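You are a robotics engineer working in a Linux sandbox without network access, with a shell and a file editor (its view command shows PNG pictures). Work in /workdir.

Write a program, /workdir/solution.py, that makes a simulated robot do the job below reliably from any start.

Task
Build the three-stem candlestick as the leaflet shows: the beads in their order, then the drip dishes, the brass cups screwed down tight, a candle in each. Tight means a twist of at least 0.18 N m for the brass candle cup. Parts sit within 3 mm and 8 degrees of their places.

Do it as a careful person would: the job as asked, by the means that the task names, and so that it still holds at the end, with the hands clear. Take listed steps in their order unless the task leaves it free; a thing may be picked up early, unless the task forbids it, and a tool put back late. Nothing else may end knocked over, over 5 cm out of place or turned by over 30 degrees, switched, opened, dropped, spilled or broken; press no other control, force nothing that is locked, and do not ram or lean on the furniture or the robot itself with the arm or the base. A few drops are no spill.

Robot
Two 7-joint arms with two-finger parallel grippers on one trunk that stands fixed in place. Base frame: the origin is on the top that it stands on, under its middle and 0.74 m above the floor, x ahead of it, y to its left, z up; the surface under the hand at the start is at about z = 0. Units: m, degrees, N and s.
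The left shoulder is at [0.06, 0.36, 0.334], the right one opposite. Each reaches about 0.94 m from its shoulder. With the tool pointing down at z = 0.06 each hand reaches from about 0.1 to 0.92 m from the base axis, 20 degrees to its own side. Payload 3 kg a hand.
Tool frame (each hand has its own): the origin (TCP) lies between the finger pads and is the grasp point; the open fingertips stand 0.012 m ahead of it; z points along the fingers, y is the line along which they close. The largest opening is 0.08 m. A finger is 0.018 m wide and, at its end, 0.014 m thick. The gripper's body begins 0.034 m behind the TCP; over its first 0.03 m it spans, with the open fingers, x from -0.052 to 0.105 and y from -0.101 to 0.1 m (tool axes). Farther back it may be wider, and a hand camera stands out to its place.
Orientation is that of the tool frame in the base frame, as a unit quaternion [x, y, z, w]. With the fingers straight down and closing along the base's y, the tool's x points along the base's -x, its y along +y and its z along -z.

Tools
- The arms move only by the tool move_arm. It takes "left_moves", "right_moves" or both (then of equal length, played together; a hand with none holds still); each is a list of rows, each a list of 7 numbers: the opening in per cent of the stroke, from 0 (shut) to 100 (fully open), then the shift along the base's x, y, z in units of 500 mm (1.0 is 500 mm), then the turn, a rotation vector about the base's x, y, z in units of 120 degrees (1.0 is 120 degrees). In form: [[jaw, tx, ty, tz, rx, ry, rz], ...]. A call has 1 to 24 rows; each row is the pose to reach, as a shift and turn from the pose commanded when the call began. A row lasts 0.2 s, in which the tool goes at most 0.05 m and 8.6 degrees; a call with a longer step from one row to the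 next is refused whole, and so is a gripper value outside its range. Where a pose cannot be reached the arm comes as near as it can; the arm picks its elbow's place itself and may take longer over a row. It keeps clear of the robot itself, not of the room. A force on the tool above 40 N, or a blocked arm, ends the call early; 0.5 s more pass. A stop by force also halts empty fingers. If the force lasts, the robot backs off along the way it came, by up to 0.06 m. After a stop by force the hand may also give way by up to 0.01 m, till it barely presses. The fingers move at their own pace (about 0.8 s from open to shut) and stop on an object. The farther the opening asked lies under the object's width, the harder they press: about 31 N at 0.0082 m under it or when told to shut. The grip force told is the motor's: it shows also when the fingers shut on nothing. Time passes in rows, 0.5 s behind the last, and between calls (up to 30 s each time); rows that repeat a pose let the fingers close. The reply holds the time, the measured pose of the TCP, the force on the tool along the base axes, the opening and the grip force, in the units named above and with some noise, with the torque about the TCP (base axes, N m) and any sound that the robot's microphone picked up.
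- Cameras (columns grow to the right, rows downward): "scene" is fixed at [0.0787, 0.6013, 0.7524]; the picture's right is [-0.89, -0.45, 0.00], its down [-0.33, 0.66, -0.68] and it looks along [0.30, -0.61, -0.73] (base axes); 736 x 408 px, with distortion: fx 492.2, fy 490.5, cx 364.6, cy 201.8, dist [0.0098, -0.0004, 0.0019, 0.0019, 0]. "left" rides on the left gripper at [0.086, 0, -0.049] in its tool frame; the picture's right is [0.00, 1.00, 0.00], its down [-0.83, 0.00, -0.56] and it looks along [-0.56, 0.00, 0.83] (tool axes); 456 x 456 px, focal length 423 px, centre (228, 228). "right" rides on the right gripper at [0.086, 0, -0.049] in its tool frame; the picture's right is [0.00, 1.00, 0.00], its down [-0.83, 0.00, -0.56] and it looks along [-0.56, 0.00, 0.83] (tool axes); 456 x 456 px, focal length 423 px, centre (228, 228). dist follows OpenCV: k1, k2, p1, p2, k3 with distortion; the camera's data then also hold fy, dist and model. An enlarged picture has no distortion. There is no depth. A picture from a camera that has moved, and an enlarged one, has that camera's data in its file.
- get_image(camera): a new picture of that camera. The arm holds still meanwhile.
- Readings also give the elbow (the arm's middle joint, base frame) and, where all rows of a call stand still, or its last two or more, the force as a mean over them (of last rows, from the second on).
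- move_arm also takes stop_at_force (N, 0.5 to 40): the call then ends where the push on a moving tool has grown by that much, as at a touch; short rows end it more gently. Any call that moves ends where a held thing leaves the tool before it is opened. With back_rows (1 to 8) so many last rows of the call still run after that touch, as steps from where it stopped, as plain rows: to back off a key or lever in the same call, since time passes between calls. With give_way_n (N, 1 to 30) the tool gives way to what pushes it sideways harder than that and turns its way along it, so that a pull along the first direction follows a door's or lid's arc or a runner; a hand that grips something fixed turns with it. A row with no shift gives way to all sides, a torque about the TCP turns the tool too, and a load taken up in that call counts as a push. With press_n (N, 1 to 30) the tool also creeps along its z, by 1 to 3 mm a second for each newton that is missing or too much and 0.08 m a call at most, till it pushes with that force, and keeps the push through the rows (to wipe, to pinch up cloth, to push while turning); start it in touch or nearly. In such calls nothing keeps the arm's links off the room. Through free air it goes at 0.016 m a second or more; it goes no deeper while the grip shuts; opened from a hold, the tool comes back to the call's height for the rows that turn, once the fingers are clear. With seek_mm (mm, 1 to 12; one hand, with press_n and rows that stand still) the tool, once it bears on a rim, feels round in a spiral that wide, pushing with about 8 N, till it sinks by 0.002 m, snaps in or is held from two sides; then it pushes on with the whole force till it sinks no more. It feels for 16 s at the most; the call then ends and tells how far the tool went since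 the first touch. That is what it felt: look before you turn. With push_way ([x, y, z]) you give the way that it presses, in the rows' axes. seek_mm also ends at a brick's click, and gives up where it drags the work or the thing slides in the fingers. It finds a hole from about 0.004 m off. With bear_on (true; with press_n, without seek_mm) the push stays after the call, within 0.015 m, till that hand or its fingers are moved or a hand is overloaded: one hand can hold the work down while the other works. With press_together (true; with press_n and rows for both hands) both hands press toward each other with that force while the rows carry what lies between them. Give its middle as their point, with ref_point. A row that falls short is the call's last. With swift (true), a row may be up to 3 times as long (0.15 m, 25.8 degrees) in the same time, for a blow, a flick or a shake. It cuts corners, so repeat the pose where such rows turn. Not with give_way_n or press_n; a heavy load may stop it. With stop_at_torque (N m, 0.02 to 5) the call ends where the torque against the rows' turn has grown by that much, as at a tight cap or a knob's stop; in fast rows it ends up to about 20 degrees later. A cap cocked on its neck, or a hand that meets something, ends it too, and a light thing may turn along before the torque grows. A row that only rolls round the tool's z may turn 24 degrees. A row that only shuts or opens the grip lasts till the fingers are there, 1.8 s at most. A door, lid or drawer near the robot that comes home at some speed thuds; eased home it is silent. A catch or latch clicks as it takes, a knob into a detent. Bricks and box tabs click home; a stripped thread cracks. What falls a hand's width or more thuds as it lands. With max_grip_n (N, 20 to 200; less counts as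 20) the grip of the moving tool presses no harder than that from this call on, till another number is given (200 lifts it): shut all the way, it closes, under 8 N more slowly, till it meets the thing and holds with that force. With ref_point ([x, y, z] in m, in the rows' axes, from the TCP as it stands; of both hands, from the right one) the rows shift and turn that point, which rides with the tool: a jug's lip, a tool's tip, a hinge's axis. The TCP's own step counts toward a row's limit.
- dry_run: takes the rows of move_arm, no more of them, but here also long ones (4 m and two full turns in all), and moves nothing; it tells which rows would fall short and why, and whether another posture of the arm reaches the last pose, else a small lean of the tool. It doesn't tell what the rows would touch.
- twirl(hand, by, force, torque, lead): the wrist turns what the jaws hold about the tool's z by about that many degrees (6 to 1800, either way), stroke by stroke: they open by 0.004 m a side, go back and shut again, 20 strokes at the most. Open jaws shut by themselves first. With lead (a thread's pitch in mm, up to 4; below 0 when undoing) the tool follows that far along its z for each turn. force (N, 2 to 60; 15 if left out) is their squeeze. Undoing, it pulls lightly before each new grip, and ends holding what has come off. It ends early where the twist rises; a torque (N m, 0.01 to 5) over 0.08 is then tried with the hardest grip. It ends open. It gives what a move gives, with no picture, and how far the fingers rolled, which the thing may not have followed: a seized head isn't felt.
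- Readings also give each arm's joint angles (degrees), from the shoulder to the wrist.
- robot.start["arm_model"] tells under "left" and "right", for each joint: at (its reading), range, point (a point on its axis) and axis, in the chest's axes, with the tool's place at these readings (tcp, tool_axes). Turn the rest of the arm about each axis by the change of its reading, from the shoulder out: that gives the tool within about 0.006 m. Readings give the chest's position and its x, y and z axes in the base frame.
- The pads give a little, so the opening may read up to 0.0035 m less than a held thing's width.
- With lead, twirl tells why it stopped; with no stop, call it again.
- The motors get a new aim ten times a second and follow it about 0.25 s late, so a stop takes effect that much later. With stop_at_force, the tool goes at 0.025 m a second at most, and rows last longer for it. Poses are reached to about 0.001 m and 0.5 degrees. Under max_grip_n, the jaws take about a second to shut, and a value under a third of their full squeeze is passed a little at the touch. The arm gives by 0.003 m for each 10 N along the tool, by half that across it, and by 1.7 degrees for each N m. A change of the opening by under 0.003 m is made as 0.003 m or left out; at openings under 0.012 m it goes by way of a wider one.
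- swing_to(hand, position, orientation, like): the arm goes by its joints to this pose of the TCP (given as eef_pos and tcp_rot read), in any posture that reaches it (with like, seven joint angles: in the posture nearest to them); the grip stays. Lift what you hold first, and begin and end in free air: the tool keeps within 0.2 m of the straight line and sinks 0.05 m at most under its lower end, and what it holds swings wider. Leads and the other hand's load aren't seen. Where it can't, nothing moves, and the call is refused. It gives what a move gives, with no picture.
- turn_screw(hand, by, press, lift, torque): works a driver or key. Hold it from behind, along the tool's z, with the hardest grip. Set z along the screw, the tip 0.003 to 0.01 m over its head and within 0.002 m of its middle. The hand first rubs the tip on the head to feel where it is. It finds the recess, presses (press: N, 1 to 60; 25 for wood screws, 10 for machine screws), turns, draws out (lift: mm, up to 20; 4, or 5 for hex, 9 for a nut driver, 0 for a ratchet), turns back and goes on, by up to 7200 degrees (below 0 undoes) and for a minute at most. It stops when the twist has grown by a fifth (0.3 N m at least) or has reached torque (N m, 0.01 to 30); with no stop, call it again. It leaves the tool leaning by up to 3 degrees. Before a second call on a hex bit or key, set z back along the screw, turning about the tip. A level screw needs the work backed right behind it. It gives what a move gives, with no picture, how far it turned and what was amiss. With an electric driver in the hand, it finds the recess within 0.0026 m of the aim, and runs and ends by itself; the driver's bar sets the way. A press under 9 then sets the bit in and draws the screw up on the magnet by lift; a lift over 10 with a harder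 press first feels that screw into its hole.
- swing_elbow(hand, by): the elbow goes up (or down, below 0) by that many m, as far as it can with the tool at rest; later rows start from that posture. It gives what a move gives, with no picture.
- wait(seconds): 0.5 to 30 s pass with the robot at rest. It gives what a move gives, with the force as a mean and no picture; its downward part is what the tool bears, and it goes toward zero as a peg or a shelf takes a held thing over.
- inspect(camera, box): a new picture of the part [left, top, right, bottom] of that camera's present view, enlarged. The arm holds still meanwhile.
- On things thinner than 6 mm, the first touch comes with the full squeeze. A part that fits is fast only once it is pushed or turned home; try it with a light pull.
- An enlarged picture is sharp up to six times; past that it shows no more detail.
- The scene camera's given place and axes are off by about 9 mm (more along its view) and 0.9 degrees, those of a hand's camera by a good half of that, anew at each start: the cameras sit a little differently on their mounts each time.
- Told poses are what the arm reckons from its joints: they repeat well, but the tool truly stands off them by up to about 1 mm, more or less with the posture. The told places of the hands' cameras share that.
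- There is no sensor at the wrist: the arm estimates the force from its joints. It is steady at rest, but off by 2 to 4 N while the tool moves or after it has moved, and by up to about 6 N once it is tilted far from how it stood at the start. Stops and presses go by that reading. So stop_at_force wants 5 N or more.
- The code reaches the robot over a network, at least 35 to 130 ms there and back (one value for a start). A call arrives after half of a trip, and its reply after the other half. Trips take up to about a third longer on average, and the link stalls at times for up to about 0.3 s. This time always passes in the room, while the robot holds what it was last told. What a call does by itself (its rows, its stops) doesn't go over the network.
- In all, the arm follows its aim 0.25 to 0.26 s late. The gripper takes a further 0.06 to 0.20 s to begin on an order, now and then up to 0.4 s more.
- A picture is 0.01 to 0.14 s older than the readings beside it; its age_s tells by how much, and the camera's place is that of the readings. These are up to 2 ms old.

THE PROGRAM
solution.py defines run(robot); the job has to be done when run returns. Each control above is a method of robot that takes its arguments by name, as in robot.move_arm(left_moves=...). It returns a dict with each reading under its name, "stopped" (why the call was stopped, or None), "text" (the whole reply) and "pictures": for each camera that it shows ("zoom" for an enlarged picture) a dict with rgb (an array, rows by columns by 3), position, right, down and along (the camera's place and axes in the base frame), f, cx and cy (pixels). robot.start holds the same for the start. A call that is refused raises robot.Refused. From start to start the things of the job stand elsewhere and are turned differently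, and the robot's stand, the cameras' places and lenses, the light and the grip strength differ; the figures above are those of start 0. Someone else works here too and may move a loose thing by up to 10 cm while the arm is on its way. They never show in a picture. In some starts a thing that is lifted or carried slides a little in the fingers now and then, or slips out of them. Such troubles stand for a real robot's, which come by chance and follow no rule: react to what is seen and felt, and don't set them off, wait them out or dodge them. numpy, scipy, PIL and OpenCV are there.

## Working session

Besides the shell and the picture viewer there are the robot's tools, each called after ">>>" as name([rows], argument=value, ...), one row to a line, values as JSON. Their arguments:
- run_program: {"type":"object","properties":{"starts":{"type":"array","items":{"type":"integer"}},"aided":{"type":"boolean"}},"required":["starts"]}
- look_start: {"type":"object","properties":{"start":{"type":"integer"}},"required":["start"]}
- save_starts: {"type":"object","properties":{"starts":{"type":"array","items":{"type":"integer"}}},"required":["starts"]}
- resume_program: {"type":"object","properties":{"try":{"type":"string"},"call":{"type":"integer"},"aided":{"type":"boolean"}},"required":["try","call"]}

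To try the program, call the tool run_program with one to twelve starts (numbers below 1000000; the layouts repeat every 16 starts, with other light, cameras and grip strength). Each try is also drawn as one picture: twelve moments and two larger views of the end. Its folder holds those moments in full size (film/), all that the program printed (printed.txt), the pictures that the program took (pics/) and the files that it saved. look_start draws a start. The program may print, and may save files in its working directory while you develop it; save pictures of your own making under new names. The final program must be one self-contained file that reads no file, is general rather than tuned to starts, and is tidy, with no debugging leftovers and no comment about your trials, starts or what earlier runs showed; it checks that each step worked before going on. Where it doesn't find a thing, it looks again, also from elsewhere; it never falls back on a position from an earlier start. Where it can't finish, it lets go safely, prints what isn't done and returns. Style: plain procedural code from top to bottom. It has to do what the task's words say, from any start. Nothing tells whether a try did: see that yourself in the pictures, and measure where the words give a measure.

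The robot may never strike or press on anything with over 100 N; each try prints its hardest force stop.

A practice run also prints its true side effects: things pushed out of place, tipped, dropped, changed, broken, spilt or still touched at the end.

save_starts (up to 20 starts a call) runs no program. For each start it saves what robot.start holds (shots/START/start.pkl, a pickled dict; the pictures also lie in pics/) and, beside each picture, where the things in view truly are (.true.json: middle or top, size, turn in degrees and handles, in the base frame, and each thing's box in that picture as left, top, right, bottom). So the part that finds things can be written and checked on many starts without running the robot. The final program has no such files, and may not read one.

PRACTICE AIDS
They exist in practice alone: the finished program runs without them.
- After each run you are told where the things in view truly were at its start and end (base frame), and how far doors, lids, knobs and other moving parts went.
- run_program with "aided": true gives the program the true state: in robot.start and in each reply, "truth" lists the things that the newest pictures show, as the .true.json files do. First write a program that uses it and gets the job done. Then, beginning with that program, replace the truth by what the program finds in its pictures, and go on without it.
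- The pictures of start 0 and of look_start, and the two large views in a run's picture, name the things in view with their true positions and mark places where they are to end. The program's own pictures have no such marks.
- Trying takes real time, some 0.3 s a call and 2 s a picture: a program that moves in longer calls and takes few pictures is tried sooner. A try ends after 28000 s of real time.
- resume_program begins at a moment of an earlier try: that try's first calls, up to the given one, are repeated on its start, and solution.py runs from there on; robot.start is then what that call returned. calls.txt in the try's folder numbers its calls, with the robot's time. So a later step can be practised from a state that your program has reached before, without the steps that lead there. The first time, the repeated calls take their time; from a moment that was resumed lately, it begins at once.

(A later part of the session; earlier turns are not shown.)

```bash
cd /workdir && cat src/h_find.py src/i_parts.py
```

```text
# ------------------------------------------- finding the stand and the room

def spots(view, colour, radius):
    """The pixels where a patch of that colour and about that radius stands out, the plainest first."""
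    layer = likeness(tints(view["rgb"], 0.7), colour).astype(np.float32)
    size = radius * view["f"] / np.linalg.norm(at_height(view, view["middle"], 0.05) - view["told"][:3, 3])
    contrast = cv2.GaussianBlur(layer, (0, 0), 0.6 * size) - cv2.GaussianBlur(layer, (0, 0), 1.6 * size)
    peaks = (contrast > 0.12) & (contrast == cv2.dilate(contrast, np.ones((2 * int(size) + 1,) * 2)))
    pixels = np.argwhere(peaks)[np.argsort(-contrast[peaks]), ::-1].astype(float)
    return pixels[in_sight(view, at_height(view, pixels, 0.05))]


def around(point, reach, step):
    ticks = np.arange(-reach, reach + step / 2, step)
    return point + np.array([(x, y, 0) for x in ticks for y in ticks])


def sight_crown(wide, stem, reach):
    """Where, within reach of its expected place, the stem's topmost thing is, and the close-up; None if it isn't."""
    name, height, shown_from = crown(stem)
    view = close_up(wide, on_stem(stem, height), reach + 0.008 + KINDS[name]["radius"] + KINDS[name]["height"] / 4)
    if view is None:
        return None
    guesses = around(on_stem(stem, height), reach, 0.004)
    centre, _, score = fit(name, [view], guesses, UP, (0.02, 0.02, 1e-5, 1e-4), (3, 1.5, 0.8), shown_from)
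    note("crown", stem, name, centre - on_stem(stem, height), score)
    return (centre, view) if score > 0.3 else None


def stand_through(stems, first, last):
    """The stand's pose with these two stems at these two places."""
    along = (last - first) * np.sign(stems[1] - stems[0])
    rotation = turn(UP, np.degrees(np.arctan2(-along[0], along[1])))
    return pose(((first + last) / 2 - rotation @ TIPS[stems].mean(0)) * (1, 1, 0), rotation)


def stand_guesses(view):
    """Poses of the stand for which the picture has a fitting spot at each stem, the likeliest first."""
    places = []
    for stem in range(3):
        name, height, _ = crown(stem)
        pixels = spots(view, KINDS[name]["colour"], KINDS[name]["radius"])[:60]
        places.append(at_height(view, pixels, height - 0.007 * (name == "tip")))
    span, centre = places[2] - places[0][:, None], (places[2] + places[0][:, None]) / 2
    misfit = np.abs(np.linalg.norm(span[..., :2], axis=-1) - np.ptp(TIPS[:, 1])) + (span[..., 1] <= 0)
    misfit += np.linalg.norm((centre[:, :, None] - places[1])[..., :2], axis=-1).min(-1, initial=1)
    pairs = np.argwhere(misfit < 0.025)[np.argsort(misfit[misfit < 0.025])]
    return [stand_through([0, 2], places[0][first], places[2][last]) for first, last in pairs[:5]]


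def see_stand(wide, stems):
    """Take the stand's pose from this view; tell whether all of these stems were made out."""
    before = world["stand"]
    for guess in ([] if before is None else [before]) + stand_guesses(wide):
        world["stand"] = guess
        first = sight_crown(wide, stems[0], 0.012)
        last = first and sight_crown(wide, stems[1], 0.012)
        if last:
            world["stand"] = stand_through(stems[:2], first[0], last[0])
            if all(sight_crown(wide, stem, 0.008) for stem in stems[2:]):
                return True
    world["stand"] = before
    return False


def locate_stand(hand, stem_in_doubt=None):
    """Look where the stand was or is likely to be, and from elsewhere if that doesn't show it."""
    middle = np.array([0.38, 0, 0.05]) if world["stand"] is None else on_stem(1, 0.1)
    for shift in ((0, 0), (0, -0.12), (0, 0.12), (-0.12, 0), (0.05, -0.22), (0.05, 0.22)):
        wide = look_at(hand, middle + (*shift, 0), 0.45, from_above)
        if wide and see_stand(wide, [stem for stem in (0, 2, 1) if stem != stem_in_doubt]):
            return
    raise Setback("the stand is not to be seen")


def adjust_camera(hand, sightings):
    """Fit how the camera sits on its hand, and where the stand is, to the tips as seen; return the misses."""
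    stand = world["stand"]

    def misses(x):
        world["mount error"][hand] = pose(x[:3] * MM, Rotation.from_rotvec(x[3:6], degrees=True).as_matrix())
        world["stand"] = stand @ pose((*(x[6:8] * MM), 0), turn(UP, x[8]))
        tips = apply(world["stand"], TIPS)
        off = [(project(view, tips[stem]) - pixel) * np.linalg.norm(tips[stem] - view["told"][:3, 3]) / view["f"]
               for view, stem, pixel in sightings]
        return np.concatenate([np.ravel(off) / (0.4 * MM), x / (4, 4, 4, 0.5, 0.5, 0.5, 50, 50, 20)])

    best = least_squares(misses, np.zeros(9), loss="soft_l1").x
    return np.linalg.norm(misses(best)[:-9].reshape(-1, 2), axis=1) * 0.4 * MM


def calibrate(hand):
    """Look at the stems' tips from several sides until the views agree."""
    views, sightings = [], []
    for distance in (0.3, 0.26, 0.3, 0.26, 0.34, 0.28, 0.32, 0.24):
        wide = look_at(hand, on_stem(1, 0.12), distance, unlike(views))
        if wide is None:
            continue
        views.append(wide)
        for stem in range(3):
            seen = sight_crown(wide, stem, 0.024 if len(views) < 4 else 0.012)
            if seen:
                sightings.append((seen[1], stem, project(seen[1], seen[0])))
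        agreeing = np.sum(adjust_camera(hand, sightings) < 0.8 * MM) if sightings else 0
        if len(views) >= 5 and agreeing >= max(12, 0.8 * len(sightings)):
            return
    raise Setback(f"the {hand} camera could not make out the stems")


def top_map(views, height):
    """The tints of a level plane, pieced together from the pictures, and the points that they lie at."""
    points = np.dstack(np.meshgrid(np.arange(0, 0.75, 0.002), np.arange(-0.65, 0.65, 0.002), [height], indexing="ij"))
    total, count = 0, 0
    for view in views:
        pixels = project(view, points).astype(np.float32)
        seen = in_sight(view, points)[..., None]
        total, count = total + seen * cv2.remap(tints(view["rgb"], 0.7), pixels, None, cv2.INTER_LINEAR), count + seen
    tint = total / np.maximum(count, 1)
    return np.where(count > 0, tint, np.median(tint[count[..., 0] > 0], 0)).astype(np.float32), points


def find_outline(layer, points, depth_inside):
    """The pose at which the layer is highest just within an outline and lowest just without."""
    cells = np.dstack(np.meshgrid(*[np.arange(-180, 181) * 0.002] * 2, [0], indexing="ij"))
    best, best_contrast = None, 0.08
    for yaw in range(-15, 16):
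        depth = depth_inside(cells @ turn(UP, yaw)) / 0.005
        weights = depth * np.exp(-depth ** 2 / 2)
        weights /= np.where(depth > 0, weights[depth > 0].sum(), -weights[depth < 0].sum())
        contrast = cv2.filter2D(layer, -1, weights.astype(np.float32))
        if contrast.max() > best_contrast:
            best_contrast = contrast.max()
            best = pose(points[np.unravel_index(contrast.argmax(), contrast.shape)] * (1, 1, 0), turn(UP, yaw))
    note("outline", best_contrast)
    if best is None:
        raise Setback("the board or the leaflet is not to be seen")
    return best


def room_about(board, leaflet, leaflet_half_width):
    """The leaning leaflet, and the bounds that keep the arms off the walls and what hangs on them."""
    return [box(leaflet @ pose(rotation=turn((0, 1, 0), 30)) @ pose((0.05, 0, 0.155)), (0.05, leaflet_half_width, 0.16)),
            box(board @ pose((0.88, 0, 0)), (0.5, 3, 3)), box(board @ pose((0.77, 0, 1.25)), (0.5, 3, 0.5)),
            box(board @ pose((0, -1.19, 0)), (3, 0.5, 3))]


def measure_room(views):
    """Find the dark board and, behind it, the foot of the white leaflet."""
    tint, points = top_map(views, BOARD_HALF[2])
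    board = find_outline(-tint[..., 1], points, lambda p: (BOARD_HALF[:2] - np.abs(p[..., :2])).min(-1))
    tint, points = top_map(views, 0.003)
    paper = np.clip(tint[..., 2] - tint[..., 0], -0.7, 0)
    behind = points[:, 0, 0] > board[0, 3] + 0.05
    leaflet = find_outline(paper[behind], points[behind], lambda p: np.where(
        p[..., 0] < 0.03, np.minimum(p[..., 0], LEAFLET_HALF_WIDTH - np.abs(p[..., 1])), 1))
    world["floors"][1:] = [box(board, BOARD_HALF)]
    world["room"] = room_about(board, leaflet, LEAFLET_HALF_WIDTH + 0.004)


# --------------------------------------------------------- finding the parts

def floor_at(points):
    """The height of what a part would lie on there: table, board or stand."""
    heights = np.zeros(np.shape(points)[:-1])
    for shape in (world["floors"][1], stand_base()):
        heights[distance_to(shape, points * np.array([1, 1, 0])) < 0] = shape["half"][2]
    return heights


def depth_below(name, axes):
    """How far the part reaches below its middle when its axis points that way."""
    rise = np.asarray(axes)[..., 2:]
    radii, heights = KINDS[name]["outline"].T
    return (np.sqrt(np.clip(1 - rise ** 2, 0, 1)) * radii - rise * heights).max(-1)


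def axis_guesses(name):
    """The ways in which such a part can come to rest."""
    level = fan(UP[None], 16)[0]
    tilts = np.radians(RESTING_TILTS.get(name, (25, 50, 70, 90)))
    ends = [UP, -UP] if name in ("cup", "dish") else [UP]
    return np.vstack(ends + [np.sin(tilt) * level + np.cos(tilt) * UP for tilt in tilts])


def kinds_of(colour):
    return [name for name, shape in KINDS.items() if shape["colour"] == colour and name != "tip"]


def best_fit(colour, views, guess, height_give, reaches):
    """The part of that colour that suits the pictures best; `guess` gives a kind's first centres and axes."""
    parts = []
    for name in kinds_of(colour):
        give = (0.02, 0.02, height_give, 0.2 if name in ("candle", "cup", "yellow") else 1.0)
        centre, axis, score = fit(name, views, *guess(name), give, reaches)
        axis = -axis if KINDS[name]["either way"] and axis[2] < 0 else axis
        parts.append({"kind": name, "centre": centre, "axis": axis, "score": score, "sure": False, "tried": []})
    return max(parts, key=lambda part: part["score"])


def along_ray(name, view, pixel):
    """Resting poses of a part that shows at the pixel."""
    axes = axis_guesses(name)
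    shifts = np.repeat((-0.03, 0, 0.03) if name == "candle" else 0, len(axes))[:, None]
    axes = np.resize(axes, (len(shifts), 3))
    heights = floor_at(at_height(view, pixel, 0.04)) + depth_below(name, axes)[:, None] + shifts * axes[:, 2:]
    return at_height(view, pixel, heights) - shifts * axes, axes


def is_hidden(view, point, shapes):
    eye = view["told"][:3, 3]
    sight = point + np.linspace(0, 0.4, 60)[:, None] * unit(eye - point)
    return any(distance_to(shape, sight).min() < 0 for shape in shapes)


def find_parts(views):
    """The loose parts that the pictures show."""
    screens = robot_shapes(views[0]["hand"]) + world["room"] + stand_shapes()
    parts = []
    for colour in ("red", "green", "blue", "purple", "orange", "yellow", "white"):
        tried = []
        for view in views:
            for pixel in spots(view, colour, KINDS[kinds_of(colour)[0]]["radius"]):
                point = at_height(view, pixel, floor_at(at_height(view, pixel, 0.04)) + 0.016)
                known = [part_shape(part) for part in parts if KINDS[part["kind"]]["colour"] == colour]
                if is_hidden(view, point, screens + known) or any(np.linalg.norm(point - p) < 0.008 for p in tried):
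                    continue
                tried.append(point)
                crops = [crop(other, point, 0.09 if colour == "red" else 0.05) for other in views if not is_hidden(other, point, screens)]
                part = best_fit(colour, [c for c in crops if c], lambda name: along_ray(name, view, pixel), 0.001, (8, 4, 2))
                note("candidate", part["kind"], part["centre"], part["axis"], part["score"])
                if part["score"] > -0.05:
                    parts.append(part)
    parts.sort(key=lambda part: -part["score"])
    return [part for i, part in enumerate(parts) if all(distance_to(part_shape(p), part["centre"]) > 0.003 for p in parts[:i])]


def resting_near(name, centre):
    """Resting poses of a part at about that place, on each floor that is close by."""
    axes = axis_guesses(name)
    floors = np.unique(floor_at(around(centre, 0.02, 0.02)))
    heights = (floors[:, None] + depth_below(name, axes)).reshape(-1, 1)
    return centre * (1, 1, 0) + heights * UP, np.tile(axes, (len(floors), 1))


def socket_evidence(views, part):
    """Above zero if the pictures show the cup's socket at the head of its axis, below zero if at the foot."""
    evidence = 0.0
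    spokes = fan(part["axis"][None], 24)[0]
    for view in views:
        eye = camera_pose(view)[:3, 3]
        facing = unit(eye - part["centre"]) @ part["axis"]
        if abs(facing) > 0.3:
            face = part["centre"] + np.sign(facing) * part["axis"] * KINDS["cup"]["height"] / 2
            rings = project(view, face + np.arange(3, 12.6, 0.5)[:, None, None] * MM * spokes).astype(np.float32)
            steps = np.abs(np.diff(cv2.remap(tints(view["rgb"], 0.8)[..., 1], rings, None, cv2.INTER_LINEAR), axis=0))
            bore, socket = (np.percentile(steps[ring].max(0), 35) for ring in (slice(0, 6), slice(15, 19)))
            note("end", facing, bore, socket)
            evidence += np.sign(facing) * np.clip(np.log((socket + 0.01) / (bore + 0.01)), -1.5, 1.5)
    return evidence


def settle(part):
    """Where a part all but stands or lies flat on its floor, take it to do so exactly."""
    rise = part["axis"][2]
    axis = np.sign(rise) * UP if abs(rise) > 0.994 else unit(part["axis"] * (1, 1, 0)) if abs(rise) < 0.04 else part["axis"]
    height = floor_at(part["centre"]) + depth_below(part["kind"], axis)
    if abs(part["centre"][2] - height) < 0.0025:
        part.update(centre=np.array([*part["centre"][:2], height]), axis=axis)


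def least_score(name):
    """Under this score a fit is taken for a chance likeness; many things look somewhat like a white dish."""
    return 0.25 if name == "dish" else 0.05


def measure(colour, views, centre):
    """The part that these close-ups show; `sure` tells whether its pose is beyond doubt."""
    directions = np.array([unit(centre - view["told"][:3, 3]) for view in views])
    spread = angle_between(directions[:, None], directions).max()
    part = best_fit(colour, views, lambda name: resting_near(name, centre), 0.012 if spread > 25 else 0.001, (8, 4, 2, 1.2, 0.8))
    part["sure"] = spread > 25 and part["score"] > least_score(part["kind"]) + 0.15
    if part["kind"] == "cup":
        evidence = socket_evidence(views, part)
        part["axis"] = part["axis"] * (1 if evidence >= 0 else -1)
        part["sure"] = part["sure"] and abs(evidence) > 0.8
    settle(part)
    return part


def facing(axis):
    """The wish for a view that shows one end of a lying part."""
    return lambda directions: 4 * np.clip(0.65 - np.abs(directions @ axis), 0, None)


def study(hand, part):
    """Measure a part from several sides; tell whether this hand's camera could see its place at all."""
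    colour, views = KINDS[part["kind"]]["colour"], []
    for count in range(4):
        fresh, end_on = unlike(views), facing(part["axis"] * (count > 0 and abs(part["axis"][2]) < 0.6))
        wide = look_at(hand, part["centre"], 0.21, lambda directions: fresh(directions) + end_on(directions))
        view = wide and close_up(wide, part["centre"], 0.06 if colour == "red" else 0.045)
        if not view or any(angle_between(view["told"][:3, 2], old["told"][:3, 2]) < 5 for old in views):
            break
        views.append(view)
        part.update(measure(colour, views, part["centre"]), tried=part["tried"])
        truth_of(part["kind"], part["centre"])
        note("study", hand, part["kind"], part["centre"], part["axis"], part["score"], part["sure"])
        if part["sure"] or (count > 0 and part["score"] < least_score(part["kind"])):
            break
    return bool(views)


def far_hand(point):
    """The hand that reaches a place best: the one from the other side."""
    return "left" if point[1] < 0 else "right"


def survey(hand, widely=False):
    """Pictures of the table from above."""
    places = [(0.38, 0), (0.4, -0.26), (0.15, -0.17), (0.15, 0.17), (0.4, 0.26)]
    if widely:
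        places += [(0.3, 0.5), (0.55, 0.38), (0.27, 0.1), (0.05, 0.13), (0.05, -0.13), (0.27, -0.1), (0.55, -0.36), (0.3, -0.48)]
    views = [look_at(hand, np.array([*place, 0]), 0.53, from_above) for place in places]
    return [view for view in views if view]


def colour_of(part):
    return KINDS[part["kind"]]["colour"]


def doubt(part):
    part.update(sure=False, tried=[])


def forget(part):
    world["parts"] = [other for other in world["parts"] if other is not part]


def namesakes(part, parts, reach):
    """Those of the parts that have this one's colour and lie within reach of it."""
    return [other for other in parts if other is not part and colour_of(other) == colour_of(part)
            and np.linalg.norm((other["centre"] - part["centre"])[:2]) < reach]


def note_parts(views):
    """Bring the list of loose parts up to date; those that have not moved keep what is known of them."""
    known, found = world["parts"], find_parts(views)
    world["parts"] = [next((old for old in namesakes(part, known, 0.007) if old["sure"]), part) for part in found]
    world["parts"] += [{**old, "score": 0, "sure": False, "tried": []} for old in known if not namesakes(old, found, 0.007)]
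    world["rack"] += [cylinder(part["centre"] * (1, 1, 0), UP, RACK_REACH, RACK_TOP)
                      for part in found if part["kind"] == "candle" and part["axis"][2] > 0.9]


def is_spurious(part):
    """Whether it is another sighting of a known part, or all loose parts of its colour are accounted for."""
    sure = [other for other in world["parts"] if other["sure"]]
    names = kinds_of(colour_of(part))
    loose = sum(name in names for name, _ in JOB) - sum(name in names for stack in world["stacks"] for name in stack)
    return bool(namesakes(part, sure, 0.012)) or len(namesakes(part, sure, np.inf)) >= loose


def study_new_parts():
    """Study what has only been seen from afar, the plain sightings first, with both hands where doubt remains."""
    for faint_too in (False, True):
        first = world["working hand"]
        for hand, any_side in ((first, False), (OTHER[first], True), (first, True)):
            for part in sorted(world["parts"], key=lambda part: part["centre"][1]):
                due = (faint_too or part["score"] > least_score(part["kind"])) and (any_side or far_hand(part["centre"]) == hand)
                if not part["sure"] and is_spurious(part):
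                    forget(part)
                elif not part["sure"] and due and hand not in part["tried"]:
                    take_turn(hand)
                    part["tried"].append(hand)
                    if study(hand, part) and (part["score"] < least_score(part["kind"]) or is_spurious(part)):
                        forget(part)
```

```bash
cd /workdir && cat src/j_plan.py src/k_act.py
```

```text
# ------------------------------------------------------------------ planning

APPROACH = 0.04     # the straight stretch before and after a grip
FIRST_TURN = 160    # degrees that a cup is turned before the fingers first let go of it
HOVER_GAP = 0.04    # between a held part and its stem while both are looked at


def open_width(name):
    return 2 * KINDS[name]["radius"] + 0.012


def grip_for(name, slant, above_middle=None):
    """The part's pose in the tool frame, such that it is upright when the tool leans by `slant`."""
    above_middle = GRIP_ABOVE_MIDDLE.get(name, 0) if above_middle is None else above_middle
    rotation = turn((0, 1, 0), -slant) @ np.diag([-1.0, 1.0, -1.0])
    return pose(0.0045 * UP - above_middle * rotation[:, 2], rotation)


def slant_of(grip):
    return np.degrees(np.arctan2(grip[0, 2], -grip[2, 2]))


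def spun(centre, axis):
    """A round part's poses for all its turns about its axis; the first has its y level."""
    level = np.degrees(np.arctan2(axis[1], axis[0]))
    return np.array([pose(centre, upright_to(axis) @ turn(UP, level + spin)) for spin in range(0, 360, 10)])


def usable(hand, poses, part, extra_cost=0.0, stem=None):
    """Those tool poses that the open hand can go to and leave, as (cost, pose, posture), the best first."""
    shapes = robot_shapes(hand, other_parked=True) + things(part, stem)
    balls = gripper_balls(open_width(part["kind"]))
    keep = np.flatnonzero(poses[:, 2, 2] < -0.3)
    keep = keep[tool_clearance(poses[keep], balls, world["floors"]) > 0]
    gaps = np.full(len(keep), FAR_ENOUGH)
    ways = [backed] + [raised] * (part["kind"] == "candle")
    for stage in [poses] + [way(poses, distance) for distance in (APPROACH / 2, APPROACH) for way in ways]:
        gaps = np.minimum(gaps, tool_clearance(stage[keep], balls, shapes))
        keep, gaps = keep[gaps > -0.002], gaps[gaps > -0.002]
    costs = np.broadcast_to(extra_cost, len(poses))[keep] + 4 * np.clip(1 - gaps / 0.015, 0, None) ** 2
    keep, costs = keep[np.argsort(costs)[:72]], np.sort(costs)[:72]
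    if len(keep) == 0:
        return []
    q, strains = postures_for(hand, [way(poses[keep], APPROACH) for way in ways] + [poses[keep]], shapes + world["floors"])
    costs += strains
    return [(costs[i], poses[keep[i]], q[i]) for i in np.argsort(costs) if np.isfinite(costs[i])]


def dearer(options, extra_cost):
    return [(cost + extra_cost, T, q) for cost, T, q in options]


def picks(hand, part, grip):
    axes = [part["axis"], -part["axis"]] if KINDS[part["kind"]]["either way"] else [part["axis"]]
    poses = np.concatenate([spun(part["centre"], axis) for axis in axes]) @ np.linalg.inv(grip)
    askew = np.abs(poses[:, 2, 1])
    return usable(hand, poses[askew < 0.6], part, 3 * askew[askew < 0.6])


def release_height(name, stem, grip):
    """How high the part's middle is when it is let go: at its seat, or as low as the stem's tip lets the hand go."""
    return max(seat(name, stem)[2], TIPS[stem, 2] - 0.029 - grip[2, 3])


def roll_room(hand, q):
    """How many degrees the wrist can roll from that posture in the sense that screws a cup on."""
    arm = world["arms"][hand]
    return np.degrees(np.max((arm["range"][6] - q[6]) * np.sign(arm["axis"][6] @ arm["tool"][:3, 2])))


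def mountings(hand, part, grip, stem):
    poses = spun(on_stem(stem, release_height(part["kind"], stem, grip)), UP) @ np.linalg.inv(grip)
    options = usable(hand, poses, part, abs(slant_of(grip)) / 15, stem)
    if part["kind"] == "cup":
        options = [(cost + max(0, FIRST_TURN + 15 - roll_room(hand, q)) / 30, T, q) for cost, T, q in options]
    return sorted(options, key=lambda option: option[0])


def free_places(part, hands):
    """Roomy, level places on or before the board, within easy reach of one of these hands, and the room at each."""
    grid = apply(world["floors"][1]["pose"], around(np.zeros(3), BOARD_HALF[1], 0.02))
    grid = grid[(grid[:, 0] > 0.12) & (grid[:, 0] < 0.5)]
    radius = KINDS[part["kind"]]["radius"]
    floors = floor_at(grid[:, None] + (radius + 0.018) * fan(UP[None], 8))
    spans = np.array([np.linalg.norm((grid - world["arms"][hand]["point"][0])[:, :2], axis=1) for hand in hands])
    level = (np.ptp(floors, axis=1) == 0) & (floors[:, 0] < STAND_HALF[2]) & ((spans > 0.33) & (spans < 0.78)).any(0)
    grid = grid[level] + floors[level, :1] * UP
    room = np.min([distance_to(shape, grid + 0.025 * UP) for shape in robot_shapes(hands[0], other_parked=True) + things(part)], 0).clip(max=0.09)
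    places = []
    for i in np.argsort(0.02 * np.abs(grid[:, 1]) - room):
        if room[i] > radius + 0.015 and all(np.linalg.norm(grid[i] - p) > 0.055 for p, _ in places):
            places.append((grid[i], room[i]))
    return places[:14]


def set_downs(hand, part, grip, lean, places):
    """The ways to bring the held part down on one of the places with the tool at that lean."""
    poses, costs = [], []
    for yaw in range(0, 360, 20):
        rotation = tool_rotation(yaw, lean)
        to_tool = depth_below(part["kind"], rotation @ grip[:3, 2]) * UP - rotation @ grip[:3, 3]
        poses += [pose(place + to_tool, rotation) for place, _ in places]
        costs += [20 * (0.09 - room) for _, room in places]
    return usable(hand, np.array(poses), part, costs) if places else []


def stand_ups(hand, part, grip, places):
    """The ways to set the held part down upright, or so nearly so that it drops flat by itself."""
    slant = slant_of(grip)
    for lean in sorted(range(-40, 65, 5), key=lambda lean: abs(lean - slant)):
        options = abs(lean - slant) < RIGHTS_ITSELF.get(part["kind"], 16) and set_downs(hand, part, grip, lean, places)
        if options:
            return dearer(options, abs(lean - slant) / 8)
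    return []


def cheapest(part, grips, goals):
    """The best plan to take the part with one of the grips and bring it to one of `goals(hand, grip)`."""
    starts = [(hand, grip, dearer(picks(hand, part, grip), 0.7 * (hand != world["working hand"]) + abs(slant_of(grip)) / 90))
              for hand in HANDS for grip in grips]
    best = None
    for hand, grip, options in sorted((start for start in starts if start[2]), key=lambda start: start[2][0][0]):
        ends = (best is None or options[0][0] + 0.3 < best["cost"]) and goals(hand, grip)
        if ends and (best is None or options[0][0] + ends[0][0] < best["cost"]):
            best = {"cost": options[0][0] + ends[0][0], "hand": hand, "grip": grip, "picks": options, "goals": ends}
    return best


def plan_mounting(part, stem):
    slants = (0, 20, -20, 40, 55, -45, 70) if part["kind"] == "candle" else (0,)
    plan = cheapest(part, [grip_for(part["kind"], slant) for slant in slants], lambda hand, grip: mountings(hand, part, grip, stem))
    return plan and {**plan, "stem": stem}


def plan_standing(part, places):
    slants = (0, 20, -20, 35, -35, -42, -48, 45, 52, 58, 64, 70) + (90, -90) * (part["kind"] == "dish")
    return cheapest(part, [grip_for(part["kind"], slant) for slant in slants], lambda hand, grip: stand_ups(hand, part, grip, places))


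def plan_laying(part, places):
    """Lay the part on its side where there is room to stand it up from."""
    def goals(hand, grip):
        slant = slant_of(grip)
        return set_downs(hand, part, grip, slant - 90 * np.sign(slant), places)

    grips = [grip_for(part["kind"], side * slant, above_middle) for slant in (60, 75, 90, 105, 120, 130, 140) for side in (1, -1)
             for above_middle in ((0.007, -0.007) if part["kind"] == "cup" else (0,))]
    plan = cheapest(part, grips, goals)
    for i, (_, T, _) in enumerate(plan["goals"][:30] if plan else []):
        laid, before = T @ plan["grip"], dict(part)
        part.update(centre=laid[:3, 3], axis=laid[:3, 2])
        starts = [option for hand in HANDS for slant in (58, -42) for option in picks(hand, part, grip_for(part["kind"], slant))]
        part.update(before)
        if any(cost < 1.5 for cost, _, _ in starts):
            return {**plan, "goals": plan["goals"][i:]}
    return plan


def plan_for(part, stem):
    """What to do next with the part: mount it if that can be done, else stand it up, else lay it somewhere better."""
    mounting = part["sure"] and plan_mounting(part, stem)
    if mounting and mounting["cost"] < 6:
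        return mounting
    places = free_places(part, [hand for hand in HANDS if mountings(hand, part, grip_for(part["kind"], 0), stem)] or HANDS)
    standing = (part["sure"] or part["axis"][2] > 0.9) and plan_standing(part, places)
    if mounting and (not standing or mounting["cost"] < standing["cost"] + 2):
        return mounting
    if standing and standing["cost"] < 6:
        return standing
    plans = [plan for plan in (standing, plan_laying(part, places)) if plan]
    return min(plans, key=lambda plan: plan["cost"] + 3 * (plan is not standing), default=None)


# ------------------------------------------------------------------ handling

def checked(stopped, doing):
    if stopped:
        raise Setback(f"stopped while {doing}: {stopped}")


def go_near(hand, options, offset):
    """Travel to the offset pose of the best option that can be got to; return that option's pose."""
    for _, T, q in options[:8]:
        near, reached = inverse(hand, offset(T)[None], [q])
        if reached[0] and travel(hand, near[0]):
            checked(slide(hand, offset(T)), "closing in")
            if np.linalg.norm((tool_pose(hand) - offset(T))[:3, 3]) < 0.004:
                return T
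    raise Setback(f"the {hand} arm found no way")


def last_look(hand, part):
    """See that the part is still there, and where exactly; return how far it is from where it was expected."""
    view = close_up(steady_picture(hand), part["centre"], 0.06 if part["kind"] == "candle" else 0.045)
    doubt(part)
    if view:
        guesses = around(part["centre"], 0.012, 0.006)
        centre, axis, score = fit(part["kind"], [view], guesses, part["axis"], (0.02, 0.02, 1e-4, 0.1), (5, 2.5, 1.2, 0.8))
        note("last look", part["kind"], centre - part["centre"], angle_between(axis, part["axis"]), score)
        truth_of(part["kind"], centre)
        if score > 0.08 and np.linalg.norm(centre - part["centre"]) < 0.012 and angle_between(axis, part["axis"]) < 15:
            return centre - part["centre"]
    raise Setback(f"the {part['kind']} part is not where it was")


def grasp(hand, part, grip, options):
    name = part["kind"]
    take_turn(hand)
    set_jaws(hand, open_width(name))
    T = go_near(hand, options, lambda T: backed(T, APPROACH))
    T = shifted(T, last_look(hand, part))
    checked(slide(hand, backed(T, APPROACH - 0.005)), "lining up")
    checked(slide(hand, T, 0.003, stop_at_force=8), "reaching for a part")
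    set_jaws(hand, 0, max_grip_n=HANDLING_GRIP)
    note("grip", grip_width(hand), (np.linalg.inv(T) @ tool_pose(hand)[:, 3])[:3])
    if abs(grip_width(hand) + 0.001 - 2 * KINDS[name]["radius"]) > 0.004:
        set_jaws(hand, open_width(name))
        raise Setback(f"the fingers did not close on the {name} part as they should")
    world["held"], world["last taken"] = {"hand": hand, "part": part, "grip": grip}, part
    truth_in_hand()


def is_held():
    held = world["held"]
    return bool(held) and grip_width(held["hand"]) > KINDS[held["part"]["kind"]]["radius"]


def check_grip():
    if not is_held():
        raise Setback("the part has left the fingers")


def lift(hand, way):
    checked(slide(hand, way(tool_pose(hand), APPROACH), 0.01), "lifting a part")
    check_grip()


def part_with():
    """From here on the part is not being carried; it is taken to be where the fingers have it now."""
    held, world["held"] = world["held"], None
    place = tool_pose(held["hand"]) @ held["grip"]
    held["part"].update(centre=place[:3, 3], axis=place[:3, 2])


def let_go(hand, name):
    if world["held"]:
        part_with()
    set_jaws(hand, open_width(name))
    checked(slide(hand, backed(tool_pose(hand), APPROACH), 0.012), "drawing back")


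def set_down(hand, options):
    T = go_near(hand, options, lambda T: backed(T, APPROACH))
    truth_in_hand()
    checked(slide(hand, backed(T, 0.015), 0.004, stop_at_force=8), "lowering a part")
    stopped = slide(hand, raised(T, -0.001), 0.0015, stop_at_force=5)
    note("set down", stopped, tool_pose(hand)[:3, 3] - T[:3, 3])
    check_grip()
    let_go(hand, world["held"]["part"]["kind"])


# ----------------------------------------------------------- work on a stem

def line_up(hand, stem):
    """Look at the stem; return the tool's pose with the held part's foot on the stem's top."""
    held = world["held"]
    seen = sight_crown(steady_picture(hand), stem, 0.012)
    truth_in_hand()
    if not seen:
        raise Setback("the stem is not where it was")
    top = seen[0] + (KINDS["cup"]["height"] / 2 if crown(stem)[0] == "cup" else 0) * UP
    now = tool_pose(hand) @ held["grip"]
    upright = pose(top + KINDS[held["part"]["kind"]]["height"] / 2 * UP, upright_to(now[:3, 2]).T @ now[:3, :3])
    return upright @ np.linalg.inv(held["grip"])


def sink(hand, height):
    """Lower the held part until it bears, or the tool is down at that height."""
    T = tool_pose(hand)
    stopped = slide(hand, raised(T, height - T[2, 3]), 0.0025, stop_at_force=7)
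    note("sink", tool_pose(hand)[2, 3] - height, stopped, world["readings"][hand + "_wrist_force"])
    check_grip()


def feel_in(hand):
    """Feel round for the hole; tell whether the part went into it."""
    stopped = move(hand, np.array([tool_pose(hand)] * 2), press_n=8, seek_mm=6, push_way=[0, 0, -1])
    note("seek", stopped, tool_pose(hand)[:3, 3])
    return "sank" in (stopped or "")


def roll(hand, degrees, **options):
    T = tool_pose(hand)
    turns = np.linspace(0, degrees, int(np.ceil(abs(degrees) / 16)) + 1)[1:]
    return move(hand, np.array([T @ pose(rotation=turn(UP, by)) for by in turns]), **options)


def enter(hand, name, touching, way_down):
    """Bring the part down from the tool's height at which it touches; tell whether it went on, or in."""
    def depth():
        return touching - tool_pose(hand)[2, 3]

    lowest = touching - way_down - 0.006 * (name == "candle")
    sink(hand, lowest)
    if name == "cup":
        return depth() < 0.0065 and feel_in(hand)
    if depth() < 0.009 and feel_in(hand):
        sink(hand, lowest)
    return depth() > 0.009


def put_on(hand, stem, options):
    """Bring the held part over the stem and down on it as far as it has to go."""
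    name, grip = world["held"]["part"]["kind"], world["held"]["grip"]
    foot = crown(stem)[1] + (KINDS["cup"]["height"] / 2 if name == "candle" else 0)
    way_down = foot + KINDS[name]["height"] / 2 - release_height(name, stem, grip)
    go_near(hand, options, lambda T: raised(T, way_down + HOVER_GAP))
    for _ in range(2):
        T = line_up(hand, stem)
        checked(slide(hand, raised(T, 0.012), 0.01), "nearing the stem")
        if enter(hand, name, T[2, 3], way_down):
            note("put on", name, T[:3, 3] - tool_pose(hand)[:3, 3], way_down)
            truth_near(name)
            return
        if name == "cup":
            roll(hand, -16)
        checked(slide(hand, raised(T, HOVER_GAP), 0.01), "lifting a part")
    raise Setback(f"the {name} part did not go onto its stem")


def screw_down(hand):
    """Run the cup down until it bears on the dish and the twist has risen to TIGHT."""
    for by, torque in ((1500, TIGHT), (800, TIGHT), (120, TIGHT - 0.05)):
        stopped = call("twirl", hand=hand, by=by, force=60, torque=torque, lead=PITCH / MM)["stopped"]
        world["opening"][hand] = open_width("cup")
        note("twirl", tool_pose(hand)[:3, 3], world["readings"]["text"][world["readings"]["text"].find("fingers rolled"):])
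        truth_near("cup"); truth_near("base")
        if stopped:
            break
    world["tight"] = "rose to the torque asked" in (stopped or "")


def unscrew(hand):
    """Undo a cup that has got tight before it was home, and keep hold of it."""
    world["tight"] = False
    for _ in range(3):
        stopped = call("twirl", hand=hand, by=-1000, force=60, lead=-PITCH / MM)["stopped"]
        note("untwirl", tool_pose(hand)[:3, 3], world["readings"]["text"][world["readings"]["text"].find("fingers rolled"):])
        if stopped:
            break


def rise_on_stem(hand, name, stem):
    """How far above its seat a part of that kind stands upright on the stem; None if it doesn't."""
    place, views = seat(name, stem), []
    guesses = np.concatenate([around(place + rise * UP, 0.004, 0.004) for rise in (0, 0.006, 0.012, 0.02)])
    for count in range(5):
        wide = look_at(hand, place, 0.21, unlike(views)) if count else steady_picture(hand)
        view = wide and close_up(wide, place, 0.06 if name == "candle" else 0.045)
        views += [view] if view else []
        if view and len(views) > 1:
            centre, axis, score = fit(name, views[-2:], guesses, UP, (0.008, 0.008, 0.02, 0.1), (4, 2, 1.2, 0.8))
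            note("seated", name, centre - place, angle_between(axis, UP), score)
            truth_of(name, centre)
            if score > least_score(name) + 0.15 and np.linalg.norm((centre - place)[:2]) < 0.008 and angle_between(axis, UP) < 7:
                return centre[2] - place[2]
    return None


def is_home(name, rise):
    return rise is not None and abs(rise) < SEATED and (name != "cup" or world["tight"])


def confirm(hand, name, stem):
    if not is_home(name, rise_on_stem(hand, name, stem)):
        raise Setback(f"the {name} part does not sit on its stem as it should")
    if name == "cup":
        locate_stand(hand, stem)


def mount(hand, stem, options):
    name = world["held"]["part"]["kind"]
    put_on(hand, stem, options)
    if name == "cup":
        part_with()
        checked(roll(hand, FIRST_TURN, press_n=3, max_grip_n=200), "starting the thread")
        screw_down(hand)
    let_go(hand, name)
    confirm(hand, name, stem)
```

```bash
cd /workdir && cat src/l_job.py; cat dev/note.py dev/live.py dev/probe_head.py; cat dev/show.sh dev/brief.sh; ls dev runs
```

```text
# ------------------------------------------------------------------- the job

def get_bearings():
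    """Find the stand, calibrate both cameras on it, and survey the table."""
    world["room"] = room_about(pose((0.3, 0, 0)), pose((0.46, 0, 0)), 0.6) + [box(pose((0.4, 0, 0)), (0.25, 0.6, 0.14))]
    take_turn("left")
    locate_stand("left")
    views = survey("left")
    measure_room(views)
    calibrate("left")
    measure_room(views)
    note_parts(views)
    take_turn("right")
    calibrate("right")
    study_new_parts()


def advance(name, stem):
    """Bring a part of that kind one move nearer to its stem; tell whether it is home."""
    study_new_parts()
    choices = []
    for part in sorted(world["parts"], key=lambda part: (-round(part["axis"][2], 1), np.linalg.norm(part["centre"] - on_stem(stem, 0)))):
        plan = part["kind"] == name and plan_for(part, stem)
        if plan:
            note("plan", name, part["centre"], part["axis"], plan["hand"], slant_of(plan["grip"]), plan["cost"], plan.get("stem"))
            choices.append((plan["cost"] + 5 * (not part["sure"]), part, plan))
            if choices[-1][0] < 4:
                break
    if not choices:
        raise Setback(f"no {name} part is to be found within reach")
    _, part, plan = min(choices, key=lambda choice: choice[0])
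    grasp(plan["hand"], part, plan["grip"], plan["picks"])
    lift(plan["hand"], raised if name == "candle" else backed)
    if "stem" in plan:
        mount(plan["hand"], stem, plan["goals"])
    else:
        set_down(plan["hand"], plan["goals"])
    return "stem" in plan


def make_safe():
    """Put down what the hand still holds, and bring it clear of what it was working on."""
    hand, held = world["working hand"], world["held"]
    call("wait", seconds=1)
    if is_held():
        lift(hand, raised)
        places = free_places(held["part"], HANDS)
        set_down(hand, stand_ups(hand, held["part"], held["grip"], places) or set_downs(hand, held["part"], held["grip"], 0, places))
    elif held:
        part_with()
    if world["opening"][hand] == 0:
        set_jaws(hand, grip_width(hand) + 0.012)
    if tool_clearance(tool_pose(hand)[None], carried_balls(hand), world["floors"] + things())[0] < SWING_ROOM:
        slide(hand, backed(tool_pose(hand), APPROACH), 0.004, stop_at_force=10)


def finish(name, stem, rise):
    """Take hold of a part that is on its stem but not home; screw it down, or take it off to start afresh."""
    part, grip = world["last taken"], grip_for(name, 0)
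    part.update(centre=seat(name, stem) + rise * UP, axis=UP)
    options = {hand: usable(hand, spun(part["centre"], UP) @ np.linalg.inv(grip), part, 0, stem) for hand in HANDS}
    hand = min(HANDS, key=lambda hand: options[hand][0][0] if options[hand] else np.inf)
    grasp(hand, part, grip, options[hand])
    if name != "cup" or world["tight"]:
        if name == "cup":
            unscrew(hand)
        lift(hand, raised)
        mount(hand, stem, mountings(hand, part, grip, stem))
    else:
        part_with()
        screw_down(hand)
        let_go(hand, name)
        confirm(hand, name, stem)


def recover(name, stem):
    """After a setback, look at everything afresh; tell whether the part is home after all."""
    make_safe()
    hand = world["working hand"]
    take_turn(hand)
    locate_stand(hand, stem)
    rise = world["last taken"] and rise_on_stem(hand, name, stem)
    if rise is None:
        world["tight"] = False
        note_parts(survey(hand, widely=world["setbacks"] > 1))
    elif not is_home(name, rise):
        finish(name, stem, rise)
    return rise is not None


def do_step(name, stem):
    """Carry out one step of the leaflet; tell whether it has been seen to be done."""
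    world.update({"tight": False, "last taken": None, "setbacks": 0})
    action = advance
    for _ in range(MOST_MOVES):
        try:
            if action(name, stem):
                forget(world["last taken"])
                world["stacks"][stem].append(name)
                return True
            action = advance
        except Setback as setback:
            print(f"{name} for stem {stem + 1}: {setback}")
            action = recover
            world["setbacks"] += 1
            if world["setbacks"] > MOST_SETBACKS:
                break
    return False


def withdraw():
    make_safe()
    take_turn(world["working hand"])
    travel(world["working hand"], np.radians(READY))


def persist(action):
    """Try something up to three times; tell whether it worked."""
    for _ in range(3):
        try:
            action()
            return True
        except Setback as setback:
            print(setback)
    return False


def run(robot):
    world.update({"robot": robot, "readings": robot.start, "held": None, "stand": None, "parts": [], "stacks": [[], [], []],
                  "floors": [box(pose((0, 0, -0.5)), (3, 3, 0.5))], "rack": [],
                  "arms": {hand: read_arm(robot.start, hand) for hand in HANDS}, "working hand": "left",
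                  "opening": dict.fromkeys(HANDS, FULL_OPENING), "mount error": dict.fromkeys(HANDS, np.eye(4))})
    steps = list(JOB)
    if persist(get_bearings):
        while steps and do_step(*steps[0]):
            steps.pop(0)
    if not persist(withdraw) and is_held():
        hand = world["working hand"]
        slide(hand, raised(tool_pose(hand), -tool_pose(hand)[2, 3]), 0.005, stop_at_force=6)
        set_jaws(hand, grip_width(hand) + 0.012)
    for name, stem in steps:
        print(f"not done: {name} on stem {stem + 1}")


def note(*a):
    if NOTES: print(f"   [{world['readings']['t']:.1f}]",*[np.round(v*(1000 if np.size(v)>1 and np.abs(v).max()<.03 else 1),1 if np.size(v)>1 and np.abs(v).max()<.03 else 4).tolist() if isinstance(v,(np.ndarray,float,np.floating)) else v for v in a],flush=True)
NOTES=True
NAMES=dict(green='green',blue='blue',purple='purple',yellow='yellow',orange='orange d',dish='dish',cup='cup',candle='red candle',base='base')
def nearest_truth(k,p):
    C=[o for o in world['readings'].get('truth',[]) if NAMES[k] in o['name'] and 'rack' not in o['name']]
    return min(C,key=lambda o:np.linalg.norm(o['centre']-p)) if C else None
def truth_in_hand():
    h=world['held']; T=tool_pose(h['hand']); o=nearest_truth(h['part']['kind'],T[:3,3])
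    if o: note('     truth in hand',(np.linalg.inv(T)@np.r_[o['centre'],1])[:3]-h['grip'][:3,3],'tilt',o['tilt'],'expected',angle_between((T@h['grip'])[:3,2],UP))
def truth_near(k):
    o=nearest_truth(k,tool_pose(world['working hand'])[:3,3])
    if o: note('     truth',o['centre'],o['yaw'],o['tilt'])
def truth_of(k,c):
    o=nearest_truth(k,c)
    if o: note('     off truth',c-np.array(o['centre']),'true tilt',o['tilt'])


import pickle as _pk
_call,_advance,_recover=call,advance,recover
_seen=[]; _n=[0]
def call(control,**a):
    _n[0]+=1
    r=_call(control,**a)
    if control in('move_arm','swing_to','twirl'):
        h=a.get('hand') or ('left' if 'left_moves' in a else 'right')
        print(_n[0],r['t'],control,h,r[h+'_eef_pos'],r[h+'_joint angles'],r[h+'_grip_width'],r[h+'_wrist_force'],r['stopped'],file=open('moves.txt','a'))
    txt=r.get('text','')
    if 'sound' in txt or 'heard' in txt: note('SOUND',[l for l in txt.split('\n') if 'sound' in l or 'heard' in l])
    for o in r.get('truth',[]):
        c=np.array(o['centre'])
        if min(np.linalg.norm(c-tool_pose(h)[:3,3]) for h in HANDS)<.045 and world['held']: continue
        if not any(n==o['name'] and np.linalg.norm(c-p)<.004 for n,p in _seen):
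            if r['t']>60 and c[2]<.07 or any(n==o['name'] for n,_ in _seen) and not any(k in o['name'] for k in('bead','dish','cup','red candle')): note('NEWPOS',_n[0],o['name'],o['centre'],o['yaw'],o.get('tilt'))
            _seen.append((o['name'],c))
    return r
def _dump(tag):
    _pk.dump((_n[0],tag,{k:v for k,v in world.items() if k not in('robot','readings')}),open('worlds.pkl','ab'))
    note('==',*tag,'call',_n[0])
def advance(n,s): _dump(('advance',n,s)); return _advance(n,s)
def recover(n,s): _dump(('recover',n,s)); return _recover(n,s)


def restore(robot,run,call_no):
    import pickle
    f=open(f'/workdir/runs/{run}/worlds.pkl','rb'); last=None
    try:
        while True:
            n,tag,w=pickle.load(f)
            if n<=call_no: last=(n,tag,w)
    except EOFError: pass
    world.update(last[2]); world.update(robot=robot,readings=robot.start)
    print('restored',last[0],last[1])
    return last[1]
def tail():
    t=world['readings']['text']; return t[t.find('chest axes'):].split('\n',1)[-1] if 'chest axes' in t else t
#!/bin/bash
# show.sh run from_t to_t
awk -v a=${2:-0} -v b=${3:-99999} '{ if (match($0,/^   \[[0-9.]+\]/)) t=substr($0,5,RLENGTH-5)+0; if (t>=a && t<=b) print }' runs/$1/printed.txt | grep -v "candidate\|crown\| end " | sed 's/the commanded pose.*got//; s/the force on the tool changed by as much as was asked/FORCE/' | cut -c1-200
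#!/bin/bash
for r in "$@"; do echo "#### $r"; grep -v "^   \[" runs/$r/printed.txt | cut -c1-170 | uniq -c; grep "SOUND" runs/$r/printed.txt | head; done
dev:
base0.py
brief.sh
build.sh
cal.pkl
cal1.py
collect.py
data.py
exp.py
exp2.py
exp3.py
exp4.py
exp5.py
fake.py
fits.pkl
kin.py
lib.py
live.py
look.py
mont.py
note.py
p1.py
p2.py
probe_head.py
show.sh
src_v1
stem1.py
stub.py
t1.py
t10.py
t11.py
t12.py
t13.py
t14.py
t15.py
t16.py
t2.py
t3.py
t4.py
t5.py
t6.py
t7.py
t8.py
t9.py
trace.py
v1.py
v2.py
v3.py
v4.py
v5.py
v6.py
v7.py

runs:
002_start1
003_start0
004_start0
005_start13
006_start2
007_start2
008_start2
009_start15
010_start15
011_start13
011_start15
012_start2
013_start2
014_start2
015_start2
016_start2
017_start2
018_start13
019_start18
019_start21
019_start23
019_start24
019_start26
019_start27
019_start30
020_start1
021_start1
022_start1
023_start1
024_start1
025_start0
025_start1
026_start0
027_start0
028_start0
029_start1
030_start1
031_start1
032_start1
033_start0
033_start2
033_start3
033_start5
034_start3
035_start3
036_start0
036_start1
```

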